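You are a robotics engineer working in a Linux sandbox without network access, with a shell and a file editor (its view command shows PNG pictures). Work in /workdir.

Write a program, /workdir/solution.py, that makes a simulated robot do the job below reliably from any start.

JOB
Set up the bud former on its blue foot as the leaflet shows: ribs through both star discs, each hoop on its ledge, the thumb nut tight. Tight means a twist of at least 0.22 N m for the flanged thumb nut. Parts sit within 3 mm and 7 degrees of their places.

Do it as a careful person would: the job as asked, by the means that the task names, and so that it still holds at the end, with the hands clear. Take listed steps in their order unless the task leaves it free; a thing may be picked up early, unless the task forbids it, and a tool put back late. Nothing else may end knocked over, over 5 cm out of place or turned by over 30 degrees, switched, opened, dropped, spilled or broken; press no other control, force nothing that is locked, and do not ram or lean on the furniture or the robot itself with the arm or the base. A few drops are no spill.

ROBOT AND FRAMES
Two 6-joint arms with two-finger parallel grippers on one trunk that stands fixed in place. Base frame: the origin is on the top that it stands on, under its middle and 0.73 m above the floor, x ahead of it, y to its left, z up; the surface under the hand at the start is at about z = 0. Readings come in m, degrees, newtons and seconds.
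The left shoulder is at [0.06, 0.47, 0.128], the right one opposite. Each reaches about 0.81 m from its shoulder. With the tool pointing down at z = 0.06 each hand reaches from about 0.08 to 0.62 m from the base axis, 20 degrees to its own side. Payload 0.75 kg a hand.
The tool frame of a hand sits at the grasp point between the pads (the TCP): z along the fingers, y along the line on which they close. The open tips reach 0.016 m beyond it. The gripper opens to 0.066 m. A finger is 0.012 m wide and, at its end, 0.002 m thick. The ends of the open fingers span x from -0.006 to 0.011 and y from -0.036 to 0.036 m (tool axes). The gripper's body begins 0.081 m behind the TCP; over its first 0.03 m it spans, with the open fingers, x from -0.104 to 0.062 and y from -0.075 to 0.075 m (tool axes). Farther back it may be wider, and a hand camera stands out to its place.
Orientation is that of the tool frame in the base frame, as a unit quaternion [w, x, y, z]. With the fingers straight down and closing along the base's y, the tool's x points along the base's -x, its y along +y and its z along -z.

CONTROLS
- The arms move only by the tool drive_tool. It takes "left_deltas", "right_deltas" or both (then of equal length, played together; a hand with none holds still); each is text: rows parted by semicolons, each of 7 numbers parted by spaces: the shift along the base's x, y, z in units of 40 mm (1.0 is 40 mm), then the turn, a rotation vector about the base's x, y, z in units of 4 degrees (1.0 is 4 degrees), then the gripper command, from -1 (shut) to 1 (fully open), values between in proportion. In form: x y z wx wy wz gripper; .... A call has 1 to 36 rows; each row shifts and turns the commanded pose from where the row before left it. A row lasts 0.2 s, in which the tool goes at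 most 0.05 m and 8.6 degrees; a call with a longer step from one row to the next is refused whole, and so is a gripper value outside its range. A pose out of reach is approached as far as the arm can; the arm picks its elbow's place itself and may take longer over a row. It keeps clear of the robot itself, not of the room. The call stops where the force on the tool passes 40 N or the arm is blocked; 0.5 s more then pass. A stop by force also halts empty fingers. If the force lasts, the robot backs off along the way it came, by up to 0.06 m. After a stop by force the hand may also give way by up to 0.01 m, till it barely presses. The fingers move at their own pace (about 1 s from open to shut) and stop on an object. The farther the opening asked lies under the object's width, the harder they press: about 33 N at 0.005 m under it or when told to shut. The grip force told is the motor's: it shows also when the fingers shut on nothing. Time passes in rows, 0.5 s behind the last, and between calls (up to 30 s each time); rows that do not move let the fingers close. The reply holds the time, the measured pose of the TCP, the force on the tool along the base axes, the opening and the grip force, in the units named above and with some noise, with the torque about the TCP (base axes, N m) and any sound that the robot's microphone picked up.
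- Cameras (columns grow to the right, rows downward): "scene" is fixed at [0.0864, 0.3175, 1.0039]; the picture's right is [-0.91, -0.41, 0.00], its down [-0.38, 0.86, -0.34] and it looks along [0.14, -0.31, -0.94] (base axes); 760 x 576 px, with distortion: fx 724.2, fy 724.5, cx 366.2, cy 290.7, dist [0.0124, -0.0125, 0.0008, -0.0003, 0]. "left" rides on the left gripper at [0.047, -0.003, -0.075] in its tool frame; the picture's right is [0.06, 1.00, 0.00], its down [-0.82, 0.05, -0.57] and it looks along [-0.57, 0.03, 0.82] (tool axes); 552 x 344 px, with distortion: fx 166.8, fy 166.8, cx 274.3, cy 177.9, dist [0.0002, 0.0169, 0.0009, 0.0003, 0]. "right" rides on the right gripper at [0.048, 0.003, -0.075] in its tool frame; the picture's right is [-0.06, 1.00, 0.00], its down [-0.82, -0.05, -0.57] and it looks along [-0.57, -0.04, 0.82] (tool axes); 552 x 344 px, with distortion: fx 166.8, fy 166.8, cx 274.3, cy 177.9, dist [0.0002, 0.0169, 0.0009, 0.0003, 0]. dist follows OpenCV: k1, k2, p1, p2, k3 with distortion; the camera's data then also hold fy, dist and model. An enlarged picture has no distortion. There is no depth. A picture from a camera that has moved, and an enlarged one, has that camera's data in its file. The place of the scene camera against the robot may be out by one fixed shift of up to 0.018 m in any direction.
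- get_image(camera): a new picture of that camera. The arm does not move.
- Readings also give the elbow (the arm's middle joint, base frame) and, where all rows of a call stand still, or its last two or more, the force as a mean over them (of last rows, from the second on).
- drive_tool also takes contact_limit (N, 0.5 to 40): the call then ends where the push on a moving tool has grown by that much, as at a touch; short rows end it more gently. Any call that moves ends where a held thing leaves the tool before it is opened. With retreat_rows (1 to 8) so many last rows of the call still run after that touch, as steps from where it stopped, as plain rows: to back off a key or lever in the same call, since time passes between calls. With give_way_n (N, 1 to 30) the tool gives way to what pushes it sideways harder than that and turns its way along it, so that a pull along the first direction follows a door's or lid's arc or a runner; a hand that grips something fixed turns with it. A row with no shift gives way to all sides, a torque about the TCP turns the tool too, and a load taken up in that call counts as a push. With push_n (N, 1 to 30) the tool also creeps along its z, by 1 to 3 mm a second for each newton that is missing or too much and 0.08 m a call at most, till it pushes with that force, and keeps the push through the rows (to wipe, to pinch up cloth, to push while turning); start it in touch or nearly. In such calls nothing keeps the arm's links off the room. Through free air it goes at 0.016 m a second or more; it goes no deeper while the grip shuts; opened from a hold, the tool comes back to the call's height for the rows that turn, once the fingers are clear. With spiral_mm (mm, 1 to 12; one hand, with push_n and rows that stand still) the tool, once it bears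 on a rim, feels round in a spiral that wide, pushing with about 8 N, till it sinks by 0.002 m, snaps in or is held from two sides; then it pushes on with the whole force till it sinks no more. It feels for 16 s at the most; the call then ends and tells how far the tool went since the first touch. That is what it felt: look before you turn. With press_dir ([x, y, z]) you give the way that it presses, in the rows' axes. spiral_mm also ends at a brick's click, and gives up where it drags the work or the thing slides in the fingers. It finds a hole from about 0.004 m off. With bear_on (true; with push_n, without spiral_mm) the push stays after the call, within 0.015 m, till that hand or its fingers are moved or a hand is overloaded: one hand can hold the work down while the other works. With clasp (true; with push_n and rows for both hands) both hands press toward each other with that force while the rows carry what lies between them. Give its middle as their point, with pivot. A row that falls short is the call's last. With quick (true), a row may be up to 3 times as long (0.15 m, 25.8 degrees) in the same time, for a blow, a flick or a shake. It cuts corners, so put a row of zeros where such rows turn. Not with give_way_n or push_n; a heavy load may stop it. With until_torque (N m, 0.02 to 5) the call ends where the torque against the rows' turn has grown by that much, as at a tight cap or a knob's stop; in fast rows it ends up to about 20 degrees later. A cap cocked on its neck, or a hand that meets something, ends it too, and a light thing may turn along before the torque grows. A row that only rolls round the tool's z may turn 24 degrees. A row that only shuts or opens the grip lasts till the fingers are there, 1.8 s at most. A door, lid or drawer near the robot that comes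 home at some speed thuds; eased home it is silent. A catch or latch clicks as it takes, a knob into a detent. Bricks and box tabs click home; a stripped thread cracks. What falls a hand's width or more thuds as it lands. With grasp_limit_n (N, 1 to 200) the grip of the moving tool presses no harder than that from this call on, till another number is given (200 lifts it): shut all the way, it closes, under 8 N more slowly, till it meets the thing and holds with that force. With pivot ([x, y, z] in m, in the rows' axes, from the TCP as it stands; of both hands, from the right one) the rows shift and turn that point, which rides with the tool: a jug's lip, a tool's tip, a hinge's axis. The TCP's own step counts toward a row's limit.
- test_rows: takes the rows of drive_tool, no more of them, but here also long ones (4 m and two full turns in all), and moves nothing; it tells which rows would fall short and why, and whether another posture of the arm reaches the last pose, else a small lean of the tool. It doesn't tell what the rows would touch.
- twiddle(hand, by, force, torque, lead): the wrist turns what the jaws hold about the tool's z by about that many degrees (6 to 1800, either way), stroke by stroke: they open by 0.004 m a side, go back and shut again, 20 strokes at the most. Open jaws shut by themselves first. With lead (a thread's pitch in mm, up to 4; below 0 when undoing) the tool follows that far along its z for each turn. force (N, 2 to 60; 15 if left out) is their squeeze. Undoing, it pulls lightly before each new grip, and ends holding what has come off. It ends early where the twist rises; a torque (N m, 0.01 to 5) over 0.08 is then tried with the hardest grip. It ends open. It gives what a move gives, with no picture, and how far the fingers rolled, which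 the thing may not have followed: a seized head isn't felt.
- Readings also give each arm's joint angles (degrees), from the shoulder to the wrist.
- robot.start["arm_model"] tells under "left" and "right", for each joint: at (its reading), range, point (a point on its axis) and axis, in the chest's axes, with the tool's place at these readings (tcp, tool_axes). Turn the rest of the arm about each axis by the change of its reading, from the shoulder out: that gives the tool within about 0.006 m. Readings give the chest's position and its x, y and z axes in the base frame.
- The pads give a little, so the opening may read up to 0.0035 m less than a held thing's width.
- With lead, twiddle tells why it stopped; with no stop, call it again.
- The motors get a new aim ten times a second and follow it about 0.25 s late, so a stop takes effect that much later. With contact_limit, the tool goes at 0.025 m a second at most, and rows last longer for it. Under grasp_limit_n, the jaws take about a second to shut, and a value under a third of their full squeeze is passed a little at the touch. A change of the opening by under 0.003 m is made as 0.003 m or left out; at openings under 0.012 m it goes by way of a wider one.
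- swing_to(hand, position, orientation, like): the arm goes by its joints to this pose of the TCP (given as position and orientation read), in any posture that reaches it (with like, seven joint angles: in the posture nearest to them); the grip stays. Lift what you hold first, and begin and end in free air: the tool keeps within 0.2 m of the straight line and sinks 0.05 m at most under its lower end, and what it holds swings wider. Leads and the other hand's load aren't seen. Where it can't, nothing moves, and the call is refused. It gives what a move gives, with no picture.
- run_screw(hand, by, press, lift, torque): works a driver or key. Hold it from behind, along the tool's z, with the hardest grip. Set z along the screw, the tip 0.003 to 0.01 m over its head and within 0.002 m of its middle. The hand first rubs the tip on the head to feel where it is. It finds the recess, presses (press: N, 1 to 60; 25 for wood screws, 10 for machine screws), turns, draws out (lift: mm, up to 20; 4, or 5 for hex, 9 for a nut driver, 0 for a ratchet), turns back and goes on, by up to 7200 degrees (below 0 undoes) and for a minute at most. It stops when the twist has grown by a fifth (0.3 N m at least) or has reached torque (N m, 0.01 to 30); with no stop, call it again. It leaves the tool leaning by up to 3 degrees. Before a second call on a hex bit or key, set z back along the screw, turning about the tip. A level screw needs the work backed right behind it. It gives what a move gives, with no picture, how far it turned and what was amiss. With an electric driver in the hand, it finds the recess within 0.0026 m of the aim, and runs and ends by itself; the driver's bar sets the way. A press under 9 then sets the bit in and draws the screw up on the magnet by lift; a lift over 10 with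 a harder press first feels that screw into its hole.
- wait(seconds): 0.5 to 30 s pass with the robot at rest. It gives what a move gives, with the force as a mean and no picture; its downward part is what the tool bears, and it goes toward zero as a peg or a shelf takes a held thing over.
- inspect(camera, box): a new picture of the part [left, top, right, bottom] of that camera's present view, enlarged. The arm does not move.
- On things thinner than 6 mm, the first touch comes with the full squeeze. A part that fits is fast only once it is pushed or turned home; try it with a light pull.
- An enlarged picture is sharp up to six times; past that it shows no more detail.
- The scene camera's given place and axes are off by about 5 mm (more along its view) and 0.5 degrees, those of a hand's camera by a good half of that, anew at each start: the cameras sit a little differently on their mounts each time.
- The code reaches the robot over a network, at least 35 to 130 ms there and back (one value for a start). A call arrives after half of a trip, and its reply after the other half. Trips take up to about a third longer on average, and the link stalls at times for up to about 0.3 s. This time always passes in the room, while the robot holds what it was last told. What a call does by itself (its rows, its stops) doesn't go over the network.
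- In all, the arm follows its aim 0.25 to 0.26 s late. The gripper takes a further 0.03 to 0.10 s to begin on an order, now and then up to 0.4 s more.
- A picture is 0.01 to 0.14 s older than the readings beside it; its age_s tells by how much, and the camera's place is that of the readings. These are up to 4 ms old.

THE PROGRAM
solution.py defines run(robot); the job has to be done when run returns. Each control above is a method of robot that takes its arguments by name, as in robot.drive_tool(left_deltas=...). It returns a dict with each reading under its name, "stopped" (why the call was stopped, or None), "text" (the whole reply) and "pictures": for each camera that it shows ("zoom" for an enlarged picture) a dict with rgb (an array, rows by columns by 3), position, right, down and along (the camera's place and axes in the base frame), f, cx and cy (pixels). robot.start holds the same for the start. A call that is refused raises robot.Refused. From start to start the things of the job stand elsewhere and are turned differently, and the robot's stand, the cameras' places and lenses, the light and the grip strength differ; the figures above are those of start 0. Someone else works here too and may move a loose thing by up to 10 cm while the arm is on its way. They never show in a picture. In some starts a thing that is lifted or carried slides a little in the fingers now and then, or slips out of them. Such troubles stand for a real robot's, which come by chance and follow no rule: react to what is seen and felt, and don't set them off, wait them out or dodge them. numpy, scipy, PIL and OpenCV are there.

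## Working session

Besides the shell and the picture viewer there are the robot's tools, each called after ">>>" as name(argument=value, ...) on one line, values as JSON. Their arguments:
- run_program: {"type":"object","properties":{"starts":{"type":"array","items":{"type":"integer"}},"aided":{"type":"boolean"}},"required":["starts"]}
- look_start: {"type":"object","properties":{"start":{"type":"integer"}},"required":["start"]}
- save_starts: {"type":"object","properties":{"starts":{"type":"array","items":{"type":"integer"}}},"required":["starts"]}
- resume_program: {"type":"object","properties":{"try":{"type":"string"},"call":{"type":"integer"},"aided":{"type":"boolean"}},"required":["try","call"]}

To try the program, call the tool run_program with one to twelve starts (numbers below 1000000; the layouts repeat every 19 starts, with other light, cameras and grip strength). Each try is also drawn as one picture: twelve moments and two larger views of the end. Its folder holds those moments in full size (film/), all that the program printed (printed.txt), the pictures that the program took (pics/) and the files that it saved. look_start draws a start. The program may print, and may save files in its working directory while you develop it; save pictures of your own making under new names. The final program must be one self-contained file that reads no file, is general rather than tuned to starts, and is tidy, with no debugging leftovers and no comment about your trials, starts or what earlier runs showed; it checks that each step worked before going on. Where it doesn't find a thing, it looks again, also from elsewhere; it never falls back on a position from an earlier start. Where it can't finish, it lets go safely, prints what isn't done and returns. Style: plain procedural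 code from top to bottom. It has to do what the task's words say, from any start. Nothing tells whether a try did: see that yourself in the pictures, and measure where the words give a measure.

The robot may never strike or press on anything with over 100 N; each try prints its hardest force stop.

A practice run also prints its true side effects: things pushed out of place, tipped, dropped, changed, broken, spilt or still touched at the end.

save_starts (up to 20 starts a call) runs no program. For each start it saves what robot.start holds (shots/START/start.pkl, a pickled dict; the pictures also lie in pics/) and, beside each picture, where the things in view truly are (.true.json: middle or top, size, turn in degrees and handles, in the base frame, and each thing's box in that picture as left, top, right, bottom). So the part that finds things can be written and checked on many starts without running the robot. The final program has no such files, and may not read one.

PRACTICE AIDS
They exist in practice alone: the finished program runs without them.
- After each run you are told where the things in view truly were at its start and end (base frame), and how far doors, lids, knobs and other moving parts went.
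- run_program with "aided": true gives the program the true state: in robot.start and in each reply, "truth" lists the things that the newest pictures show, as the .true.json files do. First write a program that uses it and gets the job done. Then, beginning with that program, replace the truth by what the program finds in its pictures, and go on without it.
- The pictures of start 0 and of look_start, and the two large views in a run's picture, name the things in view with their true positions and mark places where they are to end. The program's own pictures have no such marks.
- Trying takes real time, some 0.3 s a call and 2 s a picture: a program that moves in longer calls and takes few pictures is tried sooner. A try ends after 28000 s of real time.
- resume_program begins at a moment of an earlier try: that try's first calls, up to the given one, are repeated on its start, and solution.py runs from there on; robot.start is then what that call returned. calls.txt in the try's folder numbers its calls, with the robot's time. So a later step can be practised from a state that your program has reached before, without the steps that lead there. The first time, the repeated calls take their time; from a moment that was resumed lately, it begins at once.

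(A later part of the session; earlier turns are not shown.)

```bash
cd /workdir && ls && wc -l src/*.py && cat build.sh exp.py
```

```text
__pycache__
build.sh
dev.py
dry.py
exp.py
exp_rib.py
exp_t.py
lg.sh
lib0.py
mont.py
pics
runs
shots
sm.py
solution.py
src
src_v1
src_v2
start0
sv.py
t1.py
t10.py
t11.py
t12.py
t13.py
t14.py
t15.py
t16.py
t17.py
t18.py
t19.py
t2.py
t20.py
t21.py
t22.py
t23.py
t24.py
t25.py
t26.py
t27.py
t28.py
t29.py
t3.py
t30.py
t31.py
t32.py
t33.py
t4.py
t5.py
t6.py
t7.py
t8.py
t9.py
v
  161 src/a_geo.py
  170 src/b_fit.py
  128 src/c_parts.py
   95 src/d_arm.py
  220 src/e_move.py
  121 src/f_look.py
  232 src/g_find.py
  144 src/h_plan.py
  187 src/i_act.py
  244 src/j_set.py
   87 src/k_run.py
  118 src/z_debug.py
 1907 total
#!/bin/bash
# build.sh [exp.py] [state files...]
cd /workdir; cat src/[a-y]_*.py src/z_debug.py ${1:-exp.py} > solution.py; shift
if [ -n "$1" ]; then echo "RESUME = [" >> solution.py; for f in "$@"; do echo "'$(base64 -w0 $f)'," >> solution.py; done; echo "]" >> solution.py; fi
python3 -m py_compile solution.py


_log, TROUBLES = log, [0]


def log(*a):
    _log(*a)
    if a[0] == "PRINT" and "Mishap" in a[1]:
        TROUBLES[0] += 1
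        keep("mishap", picture("scene", [things["foot"]["T"][:3, 3] + 80 * Z], 250))
    if a[0] in ("PLAN", "HANDOVER", "TROUBLE") and (TROUBLES[0] > 5 or state["readings"]["clock"] > 2200):
        raise RuntimeError("limit")
```

```bash
cd /workdir && cat src/a_geo.py src/b_fit.py
```

```text
from itertools import product

import cv2
import numpy as np
from scipy.optimize import least_squares
from scipy.spatial import ConvexHull
from scipy.spatial.transform import Rotation

# Lengths are in millimetres and angles in degrees. A pose is a 4 x 4 matrix.

X, Y, Z = np.eye(3)
SAME = np.eye(4)


# ---------------------------------------------------------------- poses

def pose(shift=(0, 0, 0), turn=(0, 0, 0)):
    T = np.eye(4)
    T[:3, :3] = cv2.Rodrigues(np.radians(np.array(turn, float)))[0]
    T[:3, 3] = shift
    return T


def spin(angle):
    return pose(turn=(0, 0, angle))


def inv(T):
    return np.linalg.inv(T)


def apply(T, points):
    return np.asarray(points, float) @ T[:3, :3].T + T[:3, 3]


def turn_of(T):
    axis = np.array([T[2, 1] - T[1, 2], T[0, 2] - T[2, 0], T[1, 0] - T[0, 1]]) / 2
    return np.degrees(axis if norm(axis) < 1e-3 and np.trace(T) > 3 else cv2.Rodrigues(T[:3, :3].copy())[0][:, 0])


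def norm(v):
    return np.sqrt(np.square(v).sum(-1))


def unit(v):
    return v / np.maximum(norm(v), 1e-9)[..., None]


def azimuth(v):
    return np.degrees(np.arctan2(v[1], v[0]))


def heading(angle):
    return np.array([np.cos(np.radians(angle)), np.sin(np.radians(angle)), 0.0])


def wrap(angle, period=360):
    return (angle + period / 2) % period - period / 2


def cheapness(option):
    return option[0]


def tilt_of(T):
    return np.degrees(np.arccos(np.clip(T[2, 2], -1, 1)))


def levelled(T):
    return pose((T[0, 3], T[1, 3], 0), (0, 0, azimuth(T[:3, 0])))


def nudged(T, step):
    """T shifted by step[:3] and turned about its own origin by step[3:], in the outer frame's axes."""
    N = pose(turn=step[3:]) @ T
    N[:3, 3] = T[:3, 3] + step[:3]
    return N


def gap(A, B):
    """The step that nudges pose A onto pose B."""
    return np.r_[B[:3, 3] - A[:3, 3], turn_of(B @ inv(A))]


# ---------------------------------------------------------------- shapes

def prism(outline, z0, z1):
    return np.array([[x, y, z] for z in (z0, z1) for x, y in outline], float)


def block(x0, x1, y0, y1, z0, z1):
    return prism([(x0, y0), (x1, y0), (x1, y1), (x0, y1)], z0, z1)


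def circle(radius, sides=48, start=0):
    return [radius * heading(start + 360 * k / sides)[:2] for k in range(sides)]


def rod(radius, z0, z1, sides=32):
    return prism(circle(radius, sides), z0, z1)


def around(pieces, count):
    return [apply(spin(360 * k / count), p) for k in range(count) for p in pieces]


def shape(pieces, spacing=1.5):
    """A rigid body made of convex pieces: their bounding planes, and points on its edges and on its skin."""
    planes, rows, skin = [], [], []
    for index, corners in enumerate(pieces):
        hull = ConvexHull(corners)
        planes.append(hull.equations[np.unique(hull.equations.round(4) + 0.0, axis=0, return_index=True)[1]])
        for face, neighbours in enumerate(hull.neighbors):
            triangle = corners[hull.simplices[face]]
            count = int(norm(triangle - np.roll(triangle, 1, 0)).max() / (2.5 * spacing)) + 1
            i, j = np.triu_indices(count + 1)
            skin.append(np.stack([i, j - i, count - j], 1) @ triangle / count)
            for k, other in enumerate(neighbours):
                n1, n2 = hull.equations[face, :3], hull.equations[other, :3]
                if other > face and n1 @ n2 < 0.9995:
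                    a, b = np.delete(triangle, k, 0)
                    count = max(1, round(norm(b - a) / spacing))
                    rows += [[index, *a + (b - a) * (m + 0.5) / count, *unit(b - a), *n1, *n2] for m in range(count)]
    rows, corners = np.array(rows), np.vstack(pieces)
    for index, p in enumerate(planes):
        rows = rows[((rows[:, 1:4] @ p[:, :3].T + p[:, 3]).max(1) > 0.02) | (rows[:, 0] == index)]
    skin = np.vstack([corners, *skin])
    skin = skin[np.unique((skin // (2.5 * spacing)).astype(int), axis=0, return_index=True)[1]]
    middle = (corners.min(0) + corners.max(0)) / 2
    return dict(planes=planes, points=rows[:, 1:4], along=rows[:, 4:7], n1=rows[:, 7:10], n2=rows[:, 10:],
                corners=corners, skin=skin, middle=middle, radius=norm(corners - middle).max())


def hidden(points, eye, bodies):
    """Which points one of the (shape, pose) bodies hides from the eye."""
    out = np.zeros(len(points), bool)
    for body, T in bodies:
        e, p = apply(inv(T), eye), apply(inv(T), points)
        near = np.flatnonzero(~out & (norm(np.cross(unit(p - e), body["middle"] - e)) < body["radius"]))
        for planes in body["planes"] if len(near) else ():
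            start = planes[:, :3] @ e + planes[:, 3] + 0.1
            end = p[near] @ planes[:, :3].T + planes[:, 3] + 0.1
            cross = start / np.where(np.abs(start - end) < 1e-9, 1e-9, start - end)
            enter = np.where(start > 0, np.where(end < 0, cross, 2), 0).max(1)
            leave = np.where((start <= 0) & (end > 0), cross, 1).min(1)
            out[near] |= enter < leave
    return out


def clearance(bodies, cloud):
    """How near the (shape, pose) bodies come to the table or to a point of the cloud, 40 at the most."""
    least = 40
    for body, T in bodies:
        offset = cloud - apply(T, body["middle"])
        near = apply(inv(T), cloud[np.einsum("ij,ij->i", offset, offset) < (body["radius"] + least) ** 2])
        least = min(least, apply(T, body["corners"])[:, 2].min())
        for planes in body["planes"] if len(near) else ():
            least = min(least, (planes[:, :3] @ near.T + planes[:, 3:]).max(0).min())
        if least < 0:
            break
    return least


# ---------------------------------------------------------------- fitting shapes to pictures

def make_view(picture):
    """A picture with its camera's pose and its colour gradients."""
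    T = np.eye(4)
    axes = np.stack([picture["right"], picture["down"], picture["along"]], 1)
    T[:3, :3] = Rotation.from_matrix(axes).as_matrix()
    T[:3, 3] = np.array(picture["position"]) * 1000
    rgb = np.ascontiguousarray(picture["rgb"])
    soft = cv2.GaussianBlur(np.sqrt(rgb.astype(np.float32) + 8) * 16, (0, 0), 0.9)
    slopes = np.dstack([cv2.Sobel(soft, -1, 1, 0, scale=0.125), cv2.Sobel(soft, -1, 0, 1, scale=0.125)])
    return dict(T=T, rgb=rgb, slopes=slopes, f=np.array([picture["f"], picture.get("fy", picture["f"])]),
                centre=np.array([picture["cx"], picture["cy"]]), dist=picture.get("dist"))


def project(view, points):
    p = apply(inv(view["T"]), points)
    xy = p[..., :2] / np.maximum(p[..., 2:], 1e-3)
    if view["dist"] is not None:
        k1, k2, p1, p2, _ = view["dist"]
        xy = np.clip(xy, -3, 3)
        x, y, r2 = xy[..., 0], xy[..., 1], (xy ** 2).sum(-1)
        s = 1 + k1 * r2 + k2 * r2 ** 2
        xy = np.stack([x * s + 2 * p1 * x * y + p2 * (r2 + 2 * x * x), y * s + p1 * (r2 + 2 * y * y) + 2 * p2 * x * y], -1)
    return xy * view["f"] + view["centre"]


def in_frame(view, uv, margin=3):
    size = np.array(view["rgb"].shape[1::-1])
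    return ((uv >= margin) & (uv < size - margin)).all(-1)


def sample(image, uv):
    uv = uv.astype(np.float32)
    return cv2.remap(image, uv[..., 0], uv[..., 1], cv2.INTER_LINEAR, borderMode=cv2.BORDER_CONSTANT)


def edge_strength(view, uv, normal):
    """How sharply the colour changes along the normals, less a share of its change across them."""
    gx, gy = sample(view["slopes"][..., :3], uv), sample(view["slopes"][..., 3:], uv)
    nx, ny = normal[..., :1], normal[..., 1:]
    return np.maximum(norm(gx * nx + gy * ny) - 0.7 * norm(gx * ny - gy * nx), 0)


def seen_edges(view, bodies, others=(), most=900):
    """Points and directions along those edges of the (shape, pose) bodies that the view should show."""
    eye, points, along = view["T"][:3, 3], [], []
    for body, T in bodies:
        ray = unit(apply(inv(T), eye) - body["points"])
        f1, f2 = (ray * body["n1"]).sum(1) > 0, (ray * body["n2"]).sum(1) > 0
        sharp = (body["n1"] * body["n2"]).sum(1) < 0.7
        keep = ((f1 != f2) | (sharp & f1)) & (np.abs((ray * body["along"]).sum(1)) < 0.97)
        points.append(apply(T, body["points"][keep]))
        along.append(body["along"][keep] @ T[:3, :3].T)
    points, along = np.vstack(points), np.vstack(along)
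    keep = np.flatnonzero(in_frame(view, project(view, points)))
    keep = np.random.default_rng(0).permutation(keep)[:2 * most]
    keep = keep[~hidden(points[keep], eye, [*bodies, *others])][:most]
    return points[keep], along[keep]


def edge_normals(view, points, along):
    uv = project(view, points)
    d = unit(project(view, points + 0.2 * along) - uv)
    return uv, np.stack([-d[..., 1], d[..., 0]], -1)


def edge_offsets(view, uv, normal, reach):
    """For each point, how many pixels along its normal the likeliest edge lies, and how plain it is."""
    steps = np.arange(-np.ceil(reach) - 1, np.ceil(reach) + 1.1, 0.5)
    s = edge_strength(view, uv[:, None] + normal[:, None] * steps[:, None], normal[:, None])
    left, mid, right = s[:, :-2], s[:, 1:-1], s[:, 2:]
    plain = mid / (mid + 3.0) * ((mid >= left) & (mid > right) & (mid > 0.8))
    best = (plain * np.exp(-0.5 * (steps[1:-1] / (0.7 * reach)) ** 2)).argmax(1)
    k = np.arange(len(uv)), best
    fine = 0.25 * (right[k] - left[k]) / np.maximum(2 * mid[k] - left[k] - right[k], 1e-6)
    return steps[1:-1][best] + np.clip(fine, -0.25, 0.25), plain[k]


def fit(views, parts, T, spread, others=(), reaches=(8, 5, 3, 2), prior=None):
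    """Refine the pose T of a group of (shape, pose within the group) parts on the edges in the views.

    spread is the doubt about the prior pose, as six numbers or as a covariance. Returns the pose, the share of
    the expected edges that the pictures bear out, and the covariance that is left.
    """
    prior = T if prior is None else prior
    spread = np.array(spread, float)
    trust = np.diag(spread ** -2.0) if spread.ndim == 1 else np.linalg.inv(spread)
    info, share = trust, 0.0
    for stage, reach in enumerate(reaches):
        if stage in (0, 2):
            edges = [seen_edges(v, [(b, T @ P) for b, P in parts], [*others, *v.get("fingers", ())]) for v in views]
            edges = [(v, apply(inv(T), p), a @ T[:3, :3]) for v, (p, a) in zip(views, edges) if len(p) >= 8]
        if not edges:
            break
        for _ in range(3):
            rows, offsets, plains = [], [], []
            for view, local, along in edges:
                points = apply(T, local)
                uv, normal = edge_normals(view, points, along @ T[:3, :3].T)
                offset, plain = edge_offsets(view, uv, normal, reach)
                slope = np.stack([((project(view, points + 0.05 * e) - uv) * normal).sum(1) * 20 for e in (X, Y, Z)], 1)
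                rows.append(np.hstack([slope, np.radians(np.cross(points - T[:3, 3], slope))]))
                offsets.append(offset)
                plains.append(plain)
            J, offset, plain = np.vstack(rows), np.concatenate(offsets), np.concatenate(plains)
            step = np.zeros(6)
            for _ in range(4):
                miss = offset - J @ step
                weight = plain / (1 + (miss / (0.35 * reach)) ** 2) ** 2 * min(1, 150 / len(plain))
                info = trust + J.T @ (J * weight[:, None])
                step = np.linalg.solve(info, J.T @ (weight * offset) + trust @ gap(T, prior))
            T = nudged(T, step)
            share = np.mean((plain > 0.25) & (np.abs(miss) < 1.2))
    return T, share, np.linalg.inv(info)


def edge_maps(view, blur):
    """Edge strength for each of eight directions, spread over a few pixels."""
    if ("maps", blur) not in view:
        gx, gy, maps = view["slopes"][..., :3], view["slopes"][..., 3:], []
        for k in range(8):
            nx, ny = heading(22.5 * k)[:2].astype(np.float32)
            s = np.maximum(norm(gx * nx + gy * ny) - 1.5 * norm(gx * ny - gy * nx), 0)
            s = cv2.GaussianBlur(s / (s + 5), (0, 0), blur)
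            maps.append(s - cv2.GaussianBlur(s, (0, 0), 4 * blur))
        view["maps", blur] = np.array(maps)
    return view["maps", blur]


def slide(view, parts, poses, reach, others=(), blur=1.5, keep=3, most=300, weight=1):
    """Slide the parts' outline over the picture by up to reach pixels, for each pose; the best few results."""
    maps, reach, found = edge_maps(view, blur), int(reach), []
    padded = np.pad(maps, ((0, 0), (reach, reach), (reach, reach)))
    for T in poses:
        points, along = seen_edges(view, [(b, T @ P) for b, P in parts], [*others, *view.get("fingers", ())], most)
        if len(points) < 8:
            continue
        uv, normal = edge_normals(view, points, along)
        kinds = np.round(np.degrees(np.arctan2(normal[:, 1], normal[:, 0])) / 22.5).astype(int) % 8
        score = sum(padded[k, v:v + 2 * reach + 1, u:u + 2 * reach + 1] for k, (u, v) in zip(kinds, uv.round().astype(int)))
        score = score * np.float32(weight) / len(points)
        depth = np.median(apply(inv(view["T"]), points)[:, 2])
        peaks = np.argwhere((score > 0) & (score == cv2.dilate(score, np.ones((7, 7), np.uint8))))
        for v, u in peaks[np.argsort(-score[tuple(peaks.T)])[:keep]]:
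            shift = view["T"][:3, :2] @ ((np.array([u, v]) - reach) / view["f"] * depth)
            found.append((score[v, u], pose(shift) @ T))
    return [T for _, T in sorted(found, key=lambda f: -f[0])[:keep]]


def match(view, parts, poses, reach, spread, others=(), keep=3):
    """Search round the poses and refine the best few; the one that the picture bears out best."""
    fits = [fit([view], parts, T, spread, others, (6, 4, 3, 2), min(poses, key=lambda P: norm(gap(P, T))))
            for T in slide(view, parts, poses, reach, others, keep=keep)]
    return max(fits, key=lambda f: f[1], default=(poses[0], 0.0, np.diag(np.full(6, 1e4))))


def squared(views, kind, T):
    """A disc or the foot looks the same an eighth of a turn on, but for its square. The one of the two that shows."""
    if "square" not in KINDS[kind]:
        return T
    plain = np.zeros(2)
    for view, k in product(views, (0, 1)):
        points, along = seen_edges(view, [(KINDS[kind]["square"], T @ spin(45 * k))], view["fingers"])
        if len(points) >= 8:
            plain[k] += edge_offsets(view, *edge_normals(view, points, along), 1.5)[1].mean()
    log("square", kind, plain)
    return T @ spin(45 * plain.argmax())
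```

```bash
cd /workdir && cat src/c_parts.py src/d_arm.py
```

```text
# ---------------------------------------------------------------- the parts of the kit

PLATE_TOP, SOCKET_TOP, SQUARE_TOP, ROD_TOP, RIB_TOP = 16.0, 27.9, 153.7, 172.0, 156.0
RACK_TOP, RACK_PITCH = 12.0, 36.0
RACK_MIDDLE = pose((-33, -3.5 * RACK_PITCH, RACK_TOP))


def foot_pieces():
    walls = [block(16.8, 49.5, 3.43, 6.3, PLATE_TOP, SOCKET_TOP), block(16.8, 49.5, -6.3, -3.43, PLATE_TOP, SOCKET_TOP),
             block(16.8, 19.68, -3.43, 3.43, PLATE_TOP, SOCKET_TOP), block(46.65, 49.5, -3.43, 3.43, PLATE_TOP, SOCKET_TOP)]
    tip = np.vstack([rod(3.94, SQUARE_TOP, ROD_TOP - 0.9, 24), rod(3.04, SQUARE_TOP, ROD_TOP, 24)])
    return [block(-4.82, 4.82, -4.82, 4.82, PLATE_TOP, SQUARE_TOP), tip, rod(75, 0, PLATE_TOP - 1.5, 72)] + around(walls, 8)


def disc_pieces(radius):
    """Eight teeth round a core with a square hole. The slots lie at whole multiples of 45 degrees."""
    mouth = np.degrees(np.arcsin(3.4 / radius))
    a, b = (19.3, 3.4), apply(spin(45), (19.3, -3.4, 0))[:2]
    tooth = prism([a, *[radius * heading(t)[:2] for t in np.linspace(mouth, 45 - mouth, 6)], b], 0, 8)
    half = np.array([(5.3, 5.3), a, b, 19.3 * heading(45)[:2]])
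    return around([prism([*half, *half * (1, -1)], 0, 8)], 4) + around([tooth], 8)


def rib_pieces():
    """x runs outward from the former's axis and z upward from the end of the tab."""
    outlines = [[(46, 0), (46, 14.85)], [(46, 14.85), (62.2, 26.8), (70.85, 42.2), (72, 55.2)],
                [(66.1, 55.2), (66.1, 62.5), (63.55, 76.3), (59, 89.3)],
                [(53.1, 89.3), (53.1, 95.6), (49.1, 108.6), (43.1, 119.75)], [(37.1, 119.75), (37.1, 125.6), (27.9, 140)]]
    return [np.array([(r, y, z) for r, z in [(20, o[0][1]), *o, (20, o[-1][1])] for y in (-3, 3)], float) for o in outlines]


def rack_pieces():
    """The board and sockets that the ribs come in, with the first rib's frame at the origin."""
    sockets = [block(16.5, 49.4, k * RACK_PITCH - 5.3, k * RACK_PITCH + 5.3, 0, 13.1) for k in range(8)]
    return [block(-2.8, 69, -20, 7 * RACK_PITCH + 20, -RACK_TOP, 0)] + sockets


def hoop_pieces(radius):
    wire = [(radius + r, 0, z) for r, z in circle(1.6, 8)]
    return around([np.vstack([wire, apply(spin(10), wire)])], 36)


def grasp(point, lean, depth, flip=0, side=0):
    """The tool's pose on a part: it closes along the part's y on the point, which lies depth beyond the TCP."""
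    return pose(point, (side, 0, 0)) @ pose(turn=(0, 180 - lean, 0)) @ spin(flip) @ pose((-2.5, 0, -depth))


def rests(pieces, tip, angles):
    """Poses of a part that lies on the table, tipped over by a turn and with its middle above the origin."""
    corners = apply(pose(turn=tip), np.vstack(pieces))
    low, high = corners.min(0), corners.max(0)
    return [spin(a) @ pose(-np.r_[(low + high)[:2] / 2, low[2]], tip) for a in angles]


def sleeve_kind(height):
    ends = [SAME, pose((0, 0, height), (0, 180, 0))]
    pieces = [rod(12, 0, height), rod(7.45, -0.1, height + 0.1)]
    return dict(pieces=pieces, turns=[end @ spin(a) for end in ends for a in range(0, 360, 15)],
                rests={height: [SAME], 12: rests(pieces, (0, 90, 0), range(0, 180, 12))},
                grasps=[(0.0, 24, grasp((0, 0, height - 11), lean, 8)) for lean in range(-100, 101, 10)])


def disc_kind(radius):
    """A disc is wider than the jaws, so they pinch two or three of its teeth by the outer corners."""
    grasps = []
    for teeth in (2, 3):
        x, y, _ = radius * heading(22.5 * teeth - np.degrees(np.arcsin(3.4 / radius)))
        for lean, flip, low, turn in product(range(-10, 51, 10), (0, 180), (-2, 1.5), (0, 45)) if y < 30 else ():
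            G = grasp((0, 0, 0), lean, 16, flip)
            pad = apply(G, np.vstack([np.linspace((a, 0, 16), (b, 0, -29.4), 90) for a, b in ((-2.6, -19.5), (7.6, 16.4))]))
            lift = low - pad[:, 2].min()
            front = pad[np.abs(pad[:, 2] + lift - 4) < 4, 0].max()
            cost = abs(lean - 15) / 30 + (low > 0) + 1.5 * (teeth == 3)
            grasps.append((cost, 2 * y, spin(turn + 22.5 * teeth) @ pose((2.8 - x - front, 0, lift)) @ G))
    return dict(pieces=disc_pieces(radius), turns=[spin(a) for a in range(0, 360, 90)], grasps=grasps,
                square=shape([block(-5.3, 5.3, -5.3, 5.3, 7.8, 8)], 0.5),
                rests={z + 8: [pose((0, 0, z), (0, 0, a)) for a in range(0, 45, 5)] for z in (24, 0)})


def rib_kind():
    """A rib is held by its faces, or by its edges where it lies flat."""
    grasps = [(abs(lean + 15) / 40 + (z - 70) / 80, 6, grasp((r, 0, z), lean, 8, flip))
              for (r, z), lean, flip in product(((28, 126), (33, 113), (41, 100), (49, 84), (55, 68)), range(-80, 41, 10), (0, 180))]
    grasps += [(2, 6, grasp((29, 0, z), lean, 8, flip)) for z, lean, flip in product((126, 105), (50, 65, 80, 95), (0, 180))]
    grasps += [(5 + abs(lean) / 20, 51.5, pose((45.75, 0, 49), (side, 0, 0)) @ spin(90) @ grasp((0, 0, 0), lean, 14.7, flip))
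               for side, lean, flip in product((90, -90), (-15, 0, 15), (0, 180))]
    return dict(pieces=rib_pieces(), turns=[SAME], grasps=grasps,
                rests={6: [T for side in (90, -90) for T in rests(rib_pieces(), (side, 0, 0), range(0, 360, 5))]})


def hoop_kind(radius):
    grasps = [(abs(lean) / 30 + abs(side) / 20 + (depth > 12) * 3, 4, grasp((0, radius, 0), lean, depth, flip, side))
              for lean, flip, side, depth in product(range(-30, 31, 15), (0, 180), (0, -15, -24, -33), (11.5, 15.5))]
    return dict(pieces=hoop_pieces(radius), turns=[spin(a) for a in range(0, 360, 10)],
                grasps=grasps, rests={z: [pose((0, 0, z))] for z in (30, 2)})


def nut_kind():
    """The nut is held by its knob, or by its flange where it has tipped over."""
    pieces = [rod(27, 0, 3.8), rod(15, 3.8, 20, 12), rod(4.5, -0.1, 20.1)]
    grasps = [(abs(lean) / 8, 29, spin(15) @ grasp((0, 0, 13), lean, 10)) for lean in range(-30, 31, 10)]
    grasps += [(5, 54, grasp((0, 0, 2), lean, 9)) for lean in range(105, 256, 15)]
    return dict(pieces=pieces, turns=[spin(a) for a in range(0, 360, 30)], grasps=grasps,
                rests={4: [spin(a) for a in (0, 10, 20)], 20: rests(pieces, (0, 180, 0), [0]),
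                       22: rests(pieces, (0, 126.5, 0), range(0, 360, 15))})


def make_kinds():
    """For each kind of part: its shape, the turns that map it onto itself, its ways to rest and to be held."""
    kinds = {"short sleeve": sleeve_kind(36), "long sleeve": sleeve_kind(52),
             "wide disc": disc_kind(42), "narrow disc": disc_kind(33), "rib": rib_kind(),
             "large hoop": hoop_kind(69.5), "middle hoop": hoop_kind(56.5), "small hoop": hoop_kind(40.5),
             "nut": nut_kind(), "foot": dict(pieces=foot_pieces(), square=shape(foot_pieces()[:1])),
             "rack": dict(pieces=rack_pieces(), rests={18: [spin(a) @ RACK_MIDDLE for a in range(0, 180, 2)]})}
    for kind in kinds.values():
        kind["body"] = shape(kind["pieces"])
        kind["hull"] = shape([np.vstack(kind["pieces"])], 10)
    return kinds


KINDS = make_kinds()
RIBS = [f"rib {k + 1}" for k in range(8)]
HOOPS = ["large hoop", "middle hoop", "small hoop"]
SEAT_HEIGHTS = {"short sleeve": PLATE_TOP, "wide disc": 52, "long sleeve": 60, "narrow disc": 112, "rib": PLATE_TOP,
                "large hoop": 73, "middle hoop": 107, "small hoop": 137.5, "nut": 163.5}
LEAFLET = shape([apply(pose(turn=(0, 30.5, 0)), block(0, 1, -212, 212, 0, 300))], 5)


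# ---------------------------------------------------------------- the arms' geometry

# Joints: the waist's azimuth, the upper arm's lean, the elbow's bend, and the wrist's roll, pitch and twist.
LOWEST = np.array([-125, -40, 14, -150, 16, -163])
HIGHEST = np.array([125, 78, 152, 150, 122, 163])
FRICTION = np.array([0.19, 0.67, 0.3, 0.2, 0.27, 0.25])
SAG = np.array([0, -0.95, -0.45, -0.4, -0.15, 0])
AIM_DOUBT = np.diag(np.square([8, 8, 10, 1.5, 1.5, 1.5]))
ROW_GRAIN = np.array([0.1, 0.1, 0.1, 0.01, 0.01, 0.01])
FULL_OPENING = 66.0
FINGERTIPS = np.array([2.5, 0, 16])


def finger_shape(side):
    cuts = [prism(np.array([(x0, y0), (x1, y0), (x1, y1), (x0, y1)]) * (1, side), z, z)
            for x0, x1, y0, y1, z in ((-2.6, 7.6, 0, 1.7, 16), (-19.5, 16.4, 4.8, 21.8, -29.4), (-31, 31, 7, 30, -48), (-31, 31, 9, 31, -81))]
    return shape([np.vstack(cuts[:2]), np.vstack(cuts[1:])], 3)


FINGERS = {side: finger_shape(side) for side in (1, -1)}
GRIPPER = shape([block(-36, 36, -79, 79, -138, -77), block(-112, 66, -31, 31, -145, -72), block(-48, 48, -48, 48, -235, -135)], 4)
FOREARM = shape([block(-50, 50, -50, 50, -330, 30)], 8)

state = {}
arms = {}
things = {}
fixtures = {}
chance = np.random.default_rng(0)


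def make_arm(model, chest):
    """An arm's size, and its calibration: joint offsets, the camera's offset on its mount, and the joints' sag."""
    point, tcp = np.array(model["point"]) * 1000, np.array(model["tcp"]) * 1000
    return dict(shoulder=point[1] + np.array(chest) * 1000, upper=norm(point[3] - point[1]), fore=norm(point[5] - point[3]),
                hand=norm(tcp - point[5]), cal=np.zeros(16), tips=[], doubt=AIM_DOUBT,
                grip=1.0, load=None, hold=SAME, width=FULL_OPENING)


def links(arm, q):
    """Poses of the forearm at the wrist and of the tool."""
    elbow = pose(arm["shoulder"], (0, 0, q[0])) @ pose(turn=(0, q[1], 0)) @ pose((0, 0, arm["upper"]), (0, q[2], 0))
    wrist = elbow @ pose((0, 0, arm["fore"]), (0, 0, q[3]))
    return wrist, wrist @ pose(turn=(0, q[4], 0)) @ pose((0, 0, arm["hand"]), (0, 0, q[5]))


def joints_for(arm, T):
    """Elbow-up joint angles that put the tool at T; the arm is stretched where T is out of reach."""
    d = T[:3, 3] - arm["hand"] * T[:3, 2] - arm["shoulder"]
    a, b = arm["upper"], arm["fore"]
    c = min(max(norm(d), 50), a + b - 1e-3)
    bend = np.degrees(np.arccos((c * c - a * a - b * b) / (2 * a * b)))
    lean = np.degrees(np.arccos(unit(d)[2]) - np.arccos((a * a + c * c - b * b) / (2 * a * c)))
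    W = (spin(azimuth(d)) @ pose(turn=(0, lean + bend, 0)))[:3, :3].T @ T[:3, :3]
    return np.array([azimuth(d), lean, bend, azimuth(W[:, 2]), tilt_of(W), azimuth(W[2] * (-1, 1, 0))])


def leverage(q):
    """How hard the arm's weight pulls on each joint, as a share of the most that it can."""
    lean, fore, roll, pitch = np.radians([q[1], q[1] + q[2], q[3], q[4]])
    return np.array([0, np.sin(lean), np.sin(fore), -np.sin(fore) * np.sin(roll) * np.sin(pitch),
                     np.sin(fore) * np.cos(roll) * np.cos(pitch) + np.cos(fore) * np.sin(pitch), 0])


def joint_errors(cal, q):
    """How far the joints truly are from what their motors read: a fixed offset and a sag under weight."""
    return cal[:6] + np.r_[0, cal[12:], 0] * leverage(q)


def tool_at(arm, q):
    """Where the tool truly is when the motors read q."""
    return links(arm, q + joint_errors(arm["cal"], q))[1]


def joints_to(arm, T):
    """What the motors must read for the tool to be truly at T."""
    q = joints_for(arm, T)
    return q - joint_errors(arm["cal"], q - arm["cal"][:6])


def strain(arm, q):
    """How awkward a posture is; endless beyond the joints' ranges or with the elbow out to the side of the table."""
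    spare = np.minimum(q - LOWEST, HIGHEST - q)
    sideways = arm["upper"] * np.sin(np.radians(q[1] - 11)) * np.sin(np.radians(q[0])) * np.sign(arm["shoulder"][1])
    return np.inf if spare.min() < 0 or sideways > 60 else np.exp(-spare / 12).sum() + (q[3] / 120) ** 2


def hand_solids(tool, opening):
    return [(body, tool @ pose((0, side * opening / 2, 0))) for side, body in FINGERS.items()] + [(GRIPPER, tool)]


def solids(arm, q, opening):
    wrist, tool = links(arm, q + joint_errors(arm["cal"], q))
    return hand_solids(tool, opening) + [(FOREARM, wrist)]
```

```bash
cd /workdir && cat src/e_move.py src/f_look.py
```

```text
# ---------------------------------------------------------------- moving the arms

class Trouble(Exception):
    """A step did not come out as it should."""


def other(hand):
    return "right" if hand == "left" else "left"


def read_pose(hand):
    w, x, y, z = state["readings"][hand + "_orientation"]
    return pose(np.array(state["readings"][hand + "_position"]) * 1000, Rotation.from_quat([x, y, z, w]).as_rotvec(degrees=True))


def joints_now(hand):
    return joints_for(arms[hand], read_pose(hand))


def tool_pose(hand):
    return tool_at(arms[hand], joints_now(hand))


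def opening_now(hand):
    return state["readings"][hand + "_grip_width"] * 1000


def play(hand, steps, **options):
    """Drive the hand by the steps, one row each."""
    arm = arms[hand]
    for first in range(0, len(steps), 36):
        rows = ["%.5f %.5f %.5f %.5f %.5f %.5f %.3f" % (*s[:3] / 40, *s[3:] / 4, arm["grip"]) for s in steps[first:first + 36]]
        reply = state["robot"].drive_tool(**{hand + "_deltas": "; ".join(rows)}, **options)
        state["readings"].update(reply)
        if reply["stopped"]:
            forget_aim(hand)
            raise Trouble(f"the {hand} hand was stopped: {reply['stopped']}")


def drive(hand, path, **options):
    """Command the motors through the joint angles of the path, in steps as fine as the rows can be."""
    arm, steps = arms[hand], []
    for q in path:
        T = links(arm, q)[1]
        whole = gap(arm["aim"], T)
        for left in range(int(max(norm(whole[:3]) / 45, norm(whole[3:]) / 8)) + 1, 0, -1):
            steps.append(np.round(gap(arm["aim"], T) / left / ROW_GRAIN) * ROW_GRAIN)
            arm["aim"] = nudged(arm["aim"], steps[-1])
    play(hand, steps, **options)


def lag(q, way):
    """How far each motor trails its command in a posture while it turns that way, by weight and by friction."""
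    load = leverage(q)
    sag = SAG * (load + (0, 0.85 * load[2], 0, 0, 0, 0))
    return sag + way * FRICTION * (1 + 0.55 * np.abs(sag))


def forget_aim(hand):
    """Where the command is not known, take it that the arm rests just behind it."""
    q = joints_now(hand)
    arms[hand].update(aim=links(arms[hand], q + lag(q, 0))[1], doubt=AIM_DOUBT)


def correct_aim(hand, goal, moved):
    """After a move in free air, what the moving joints missed tells where the command really is."""
    arm, q = arms[hand], joints_now(hand)
    miss, T = (q - goal)[moved], links(arm, q)[1]
    H = np.transpose([10 * (joints_for(arm, pose(d[:3]) @ T @ pose(turn=d[3:])) - q) for d in np.eye(6) / 10])[moved]
    P = arm["doubt"] + 0.001 * AIM_DOUBT
    gain = P @ H.T @ np.linalg.inv(H @ P @ H.T + (0.04 + max(np.abs(miss).max() - 1, 0) ** 2) * np.eye(len(H)))
    fix = gain @ miss
    arm.update(aim=pose(fix[:3]) @ arm["aim"] @ pose(turn=fix[3:]), doubt=P - gain @ H @ P)


def follow(hand, path, free=True):
    """Follow the path and come to rest at its end. Each joint is led by as much as it trails its command."""
    ways, before = np.clip(np.diff(path, axis=0) / 0.025, -1, 1), joints_now(hand)
    rows = [q + lag(q, way) for q, way in zip(path[1:], ways)]
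    drive(hand, rows + [rows[-1]] * 2 + [path[-1] + lag(path[-1], 0)])
    moved = (np.abs(ways[-4:].mean(0)) == 1) & (np.abs(joints_now(hand) - before) > 0.5)
    if free and moved.any():
        correct_aim(hand, path[-1], moved)


def line(hand, A, B, pace):
    step = gap(A, B)
    count = int(max(norm(step[:3]) / pace, norm(step[3:]) / 3)) + 1
    return [joints_to(arms[hand], nudged(A, step * k / count)) for k in range(count + 1)]


def glide(hand, T, pace=6, free=True):
    """Move the tool straight to T by pace millimetres a row."""
    follow(hand, line(hand, tool_pose(hand), T, pace), free)


def land(hand, T, within, back, point=(0, 0, 0)):
    """Glide to T. The joints stick in short moves, so after a miss at the given point of the tool, go back and return."""
    for tries_left in range(5, -1, -1):
        glide(hand, T, 3)
        miss = apply(inv(T) @ tool_pose(hand), point) - point
        log("land", miss, gap(T, tool_pose(hand))[3:])
        if (np.abs(miss) < within).all() or not tries_left:
            return
        glide(hand, back, 4, False)


def set_jaws(hand, opening):
    arms[hand]["grip"] = np.clip(2 * opening / FULL_OPENING - 1, -1, 1)
    play(hand, [np.zeros(6)])


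def body_of(name):
    return KINDS[things[name]["kind"]]["body"]


def part_pose(hand):
    return tool_pose(hand) @ arms[hand]["hold"]


def on_foot(T):
    return things["foot"]["T"] @ T


def bodies(without=()):
    """Shape and pose of each part whose place is known, those in a hand included."""
    for hand, arm in arms.items():
        if arm["load"]:
            things[arm["load"]]["T"] = part_pose(hand)
    for thing in things.values():
        if thing["seat"] is not None:
            thing["T"] = on_foot(thing["seat"])
    return [(body_of(name), t["T"]) for name, t in things.items() if t["T"] is not None and name not in without]


def obstacles(hand, without=(), other_hand=True):
    """Points on all that the hand must not touch."""
    solid = [*bodies([*without, arms[hand]["load"]]), *fixtures.values()]
    if other_hand:
        solid += solids(arms[other(hand)], joints_now(other(hand)), opening_now(other(hand)))
    return np.vstack([apply(T, body["skin"]) for body, T in solid])


def room(hand, q, cloud):
    """The clearance of the hand and its load in a posture."""
    arm = arms[hand]
    load = [(KINDS[things[arm["load"]]["kind"]]["hull"], tool_at(arm, q) @ arm["hold"])] if arm["load"] else []
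    return clearance(load + solids(arm, q, opening_now(hand)), cloud)


def spaced(arm, stops, pace):
    """Joint angles through the stops, about pace millimetres apart at the hand."""
    path = [stops[0]]
    for a, b in zip(stops, stops[1:]):
        places = [tool_at(arm, q) for q in np.linspace(a, b, 5)]
        steps = np.array([gap(A, B) for A, B in zip(places, places[1:])])
        length = max(norm(steps[:, :3]).sum(), 4 * norm(steps[:, 3:]).sum(), 4 * np.abs(b - a).max())
        path += list(np.linspace(a, b, int(length / pace) + 2)[1:])
    return path


def raised(arm, q, shift):
    """A posture with the hand shifted as far as the arm reaches."""
    T = pose(shift) @ tool_at(arm, q)
    wrist = T[:3, 3] - arm["hand"] * T[:3, 2] - arm["shoulder"]
    high = joints_to(arm, pose(unit(wrist) * min(0, 590 - norm(wrist))) @ T)
    high[5] = q[5] + wrap(high[5] - q[5])
    return np.clip(high, LOWEST + 1, HIGHEST - 1)


def route(hand, goal):
    """Postures on a way to the goal that keeps clear of everything. Branches grow from both ends, upward at first."""
    arm, start, cloud = arms[hand], joints_now(hand), obstacles(hand)
    ends = [(room(hand, q, cloud), tool_at(arm, q)) for q in (start, goal)]

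    def clear(q, margin):
        away = [(space, gap(T, tool_at(arm, q))) for space, T in ends]
        needed = min(margin, *[space - 1.5 + 0.12 * max(norm(d[:3]) + norm(d[3:]) - 20, 0) for space, d in away])
        return (strain(arm, q) < np.inf or np.abs(q - start).max() < 8) and room(hand, q, cloud) >= needed

    def joined(a, b, margin):
        return all(clear(q, margin) for q in chance.permutation(spaced(arm, [a, b], 12)))

    for margin in (20, 12, 7):
        trees = [[start]], [[goal]]
        for k in range(240):
            tree, branch = trees[k % 2], trees[k % 2][0]
            if k < 12:
                q = raised(arm, branch[0], (0, 0, (0, 30, 60, 100, 150, 200)[k // 2]))
            else:
                branch = tree[chance.integers(len(tree))]
                q = raised(arm, branch[-1], chance.uniform((-70, -70, 0), (70, 70, 110))) + chance.normal(0, (0, 0, 0, 8, 8, 15)) * (k // 2 % 3)
            if joined(branch[-1], q, margin):
                tree.append(branch + [q] * (k > 1))
                for far in sorted(trees[1 - k % 2], key=lambda b: norm(b[-1] - q))[:7]:
                    if joined(q, far[-1], margin):
                        return (tree[-1] + far[::-1])[::-1 if k % 2 else 1]
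    raise Trouble(f"no free way for the {hand} hand")


def travel(hand, goal):
    """Go to a posture by a free way, slowly at its two ends."""
    path = spaced(arms[hand], route(hand, goal), 7)
    picked, k = [], 0
    while k < len(path) - 1:
        picked.append(path[k])
        k += min(4, 1 + min(k, len(path) - k - 1) // 5)
    follow(hand, picked + [goal])
    if np.abs(joints_now(hand) - goal).max() > 1.5:
        forget_aim(hand)


def park(hand):
    """Bring the hand to rest high above its own side of the table."""
    arm = arms[hand]
    goal = joints_to(arm, pose(arm["shoulder"] + (290, 0, 120), (0, 165, 0)))
    if np.abs(goal - joints_now(hand)).max() > 5:
        travel(hand, goal)


# ---------------------------------------------------------------- cameras and calibration

def eye_pose(arm, q, cal):
    return links(arm, q + joint_errors(cal, q))[1] @ pose(cal[6:9], cal[9:12]) @ arm["mount"]


def picture(camera, points, margin=0):
    """A new view, enlarged to the points and a margin of millimetres round them."""
    whole = dict(state["lenses"][camera])
    if camera in arms:
        whole["T"] = eye_pose(arms[camera], joints_now(camera), arms[camera]["cal"])
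    size = np.array(whole["rgb"].shape[1::-1])
    points = np.vstack([np.array(points) + margin * s * whole["T"][:3, k] for s in (-1, 1) for k in (0, 1)])
    uv = np.clip(project(whole, points), 0, size)
    span = np.round(size * np.clip((np.ptp(uv, axis=0) / size).max(), 1 / 6, 1))
    corner = np.clip(np.round((uv.min(0) + uv.max(0) - span) / 2), 0, size - span)
    view = make_view(state["robot"].inspect(camera=camera, box=[int(v) for v in [*corner, *corner + span]])["pictures"]["zoom"])
    view["fingers"] = [b for hand in arms for b in solids(arms[hand], joints_now(hand), opening_now(hand))[:2 if hand == camera else 4]]
    if camera in arms:
        arm = arms[camera]
        view["q"] = joints_for(arm, view["T"] @ inv(arm["mount"]))
        view["T"] = eye_pose(arm, view["q"], arm["cal"])
    else:
        view["T"] = whole["T"]
    return view


def sight_fingers(hand):
    """Note where the camera sees the point between its own fingertips."""
    arm, T = arms[hand], tool_pose(hand)
    view = dict(picture(hand, apply(T, block(-15, 15, -45, 45, -10, 18))), fingers=())
    parts = [(body, pose((0, side * (opening_now(hand) + 1) / 2, 0))) for side, body in FINGERS.items()]
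    T, share, _ = match(view, parts, [T], 40, (3, 3, 3, 0.3, 0.3, 0.3))
    log("tips", share, apply(inv(tool_pose(hand)) @ T, FINGERTIPS) - FINGERTIPS)
    if share > 0.75:
        arm["tips"].append(apply(arm["mount"] @ inv(view["T"]) @ T, FINGERTIPS))


def calibrate(hand, view, T, cov):
    """Add a sighting of the foot, and fit both arms' calibration and the foot's place to all sightings so far."""
    cov = cov + np.diag(np.square([0.3, 0.3, 0.3, 0.08, 0.08, 0.08]))
    state["sightings"].append((hand, view["q"], inv(view["T"]) @ T, np.linalg.cholesky(np.linalg.inv(cov)).T))
    spread = np.tile([3, 1, 1, 4, 3, 3, 3, 3, 3, 0.3, 0.3, 0.3, 0.4, 0.4, 0.4, 0.6], 2)
    F = things["foot"]["T"]

    def misses(x):
        foot, cal = pose((x[32], x[33], 0), (0, 0, x[34])), dict(zip(arms, (x[:16], x[16:32])))
        each = [weight @ gap(foot, eye_pose(arms[h], q, cal[h]) @ seen) for h, q, seen, weight in state["sightings"]]
        each += [apply(pose(cal[h][6:9], cal[h][9:12]), tips) - FINGERTIPS for h in arms for tips in arms[h]["tips"]]
        return np.concatenate([x[:32] / spread, (x[32:34] - F[:2, 3]) / 100] + [m / (1 + m @ m / 25) ** 0.25 for m in each])

    x = least_squares(misses, np.r_[arms["left"]["cal"], arms["right"]["cal"], F[:2, 3], azimuth(F[:3, 0])], max_nfev=8).x
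    arms["left"]["cal"], arms["right"]["cal"], things["foot"]["T"] = x[:16], x[16:32], pose((x[32], x[33], 0), (0, 0, x[34]))
    view["T"] = eye_pose(arms[hand], view["q"], arms[hand]["cal"])
    log("cal", hand, len(state["sightings"]), x[32:], gap(things["foot"]["T"], view["T"] @ state["sightings"][-1][2]), arms[hand]["cal"])


def gazing(arm, target, distance, turn, tilt, roll=0):
    """The tool's pose whose camera looks at the target: turned from the arm's own side, tilted from above, and rolled."""
    gaze = spin(azimuth(target - arm["shoulder"]) + turn) @ pose(turn=(0, 180 - tilt, 0)) @ spin(roll)
    return pose(target) @ gaze @ pose((0, 0, -distance), (0, 10, 0)) @ pose(-arm["mount"][:3, 3])


def vantage(hand, target, distance, turn=0, tilt=40, roll=0):
    """A free posture whose camera looks at the target about as asked."""
    arm, cloud, options = arms[hand], obstacles(hand), []
    for far, a, b in product((1, 1.15, 1.3), range(-60, 61, 20), (-20, -10, 0, 10, 20, 30)):
        q = joints_to(arm, gazing(arm, target, far * distance, turn + a, tilt + b, roll))
        options.append((strain(arm, q) + 8 * (far - 1) + abs(a) / 30 + abs(b) / 15, q))
    for cost, q in sorted(options, key=cheapness):
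        if cost < np.inf and room(hand, q, cloud) > 25:
            return q
    raise Trouble(f"the {hand} hand finds no place to look from")


def table_grid(spacing):
    """Places on that part of the table where the parts of the kit may lie."""
    back = fixtures["leaflet"][1][0, 3]
    return np.array([(x, y, 0) for x in np.arange(spacing / 2, back + 40, spacing) for y in np.arange(spacing / 2 - 320, 520, spacing)])


def sight_foot_roughly(hand):
    """The first sighting, while the hand's true direction is unknown: the foot is the large blue patch."""
    F = things["foot"]["T"]
    view = picture(hand, [F[:3, 3]], 170)
    red, green, blue = cv2.GaussianBlur(view["rgb"], (0, 0), 2).astype(np.float32).transpose(2, 0, 1)
    mask = ((blue > 1.25 * red + 5) & (blue > green)).astype(np.float32)
    places = table_grid(6)
    plate = np.array([(x, y, PLATE_TOP) for r in (30, 50, 68) for x, y in circle(r, 12)])
    cover = sample(mask, project(view, places[:, None] + plate)).mean(1)
    place = places[cover >= 0.9 * cover.max()].mean(0)
    poses = [pose(place + far * unit(place - view["T"][:3, 3]), (0, 0, azimuth(F[:3, 0]) + a))
             for far in (-30, -15, 0, 15, 30) for a in range(-20, 21, 5)]
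    T, share, _ = match(view, [(body_of("foot"), SAME)], poses, 25, (20, 20, 20, 5, 5, 5), keep=6)
    if not state["sightings"] and cover.max() > 0.3:
        things["foot"]["T"] = pose(place, (0, 0, azimuth(T[:3, 0])))
    return view, T, share


def calibrate_hand(hand):
    """Look at the foot from several sides, since the readings are off by some degrees. Returns the views."""
    foot, views = [(body_of("foot"), SAME)], []
    set_jaws(hand, FULL_OPENING)
    for turn, tilt, roll in 2 * [(0, 30, 0), (45, 40, 0), (45, 40, 45), (0, 60, 0), (-45, 40, -45), (-45, 40, 0), (0, 30, 60), (0, 30, -60)]:
        F = things["foot"]["T"]
        travel(hand, vantage(hand, F[:3, 3] + 50 * Z, 290 if views else 400, turn, tilt, roll))
        sight_fingers(hand)
        if views:
            view = picture(hand, [F[:3, 3] + 10 * Z, F[:3, 3] + 110 * Z], 80)
            T, share, _ = match(view, foot, [F @ spin(a) for a in (-4, -2, 0, 2, 4)], 60, (12, 12, 12, 3, 3, 3), keep=5)
        else:
            view, T, share = sight_foot_roughly(hand)
        keep("cal", view, share=share, T=T)
        if share > 0.5:
            calibrate(hand, view, *fit([view], foot, T, (20, 20, 20, 5, 5, 5), (), (3, 2, 2))[::2])
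            views.append(view)
        if len(views) == 7:
            return views
    raise Trouble(f"the {hand} camera does not find the foot")
```

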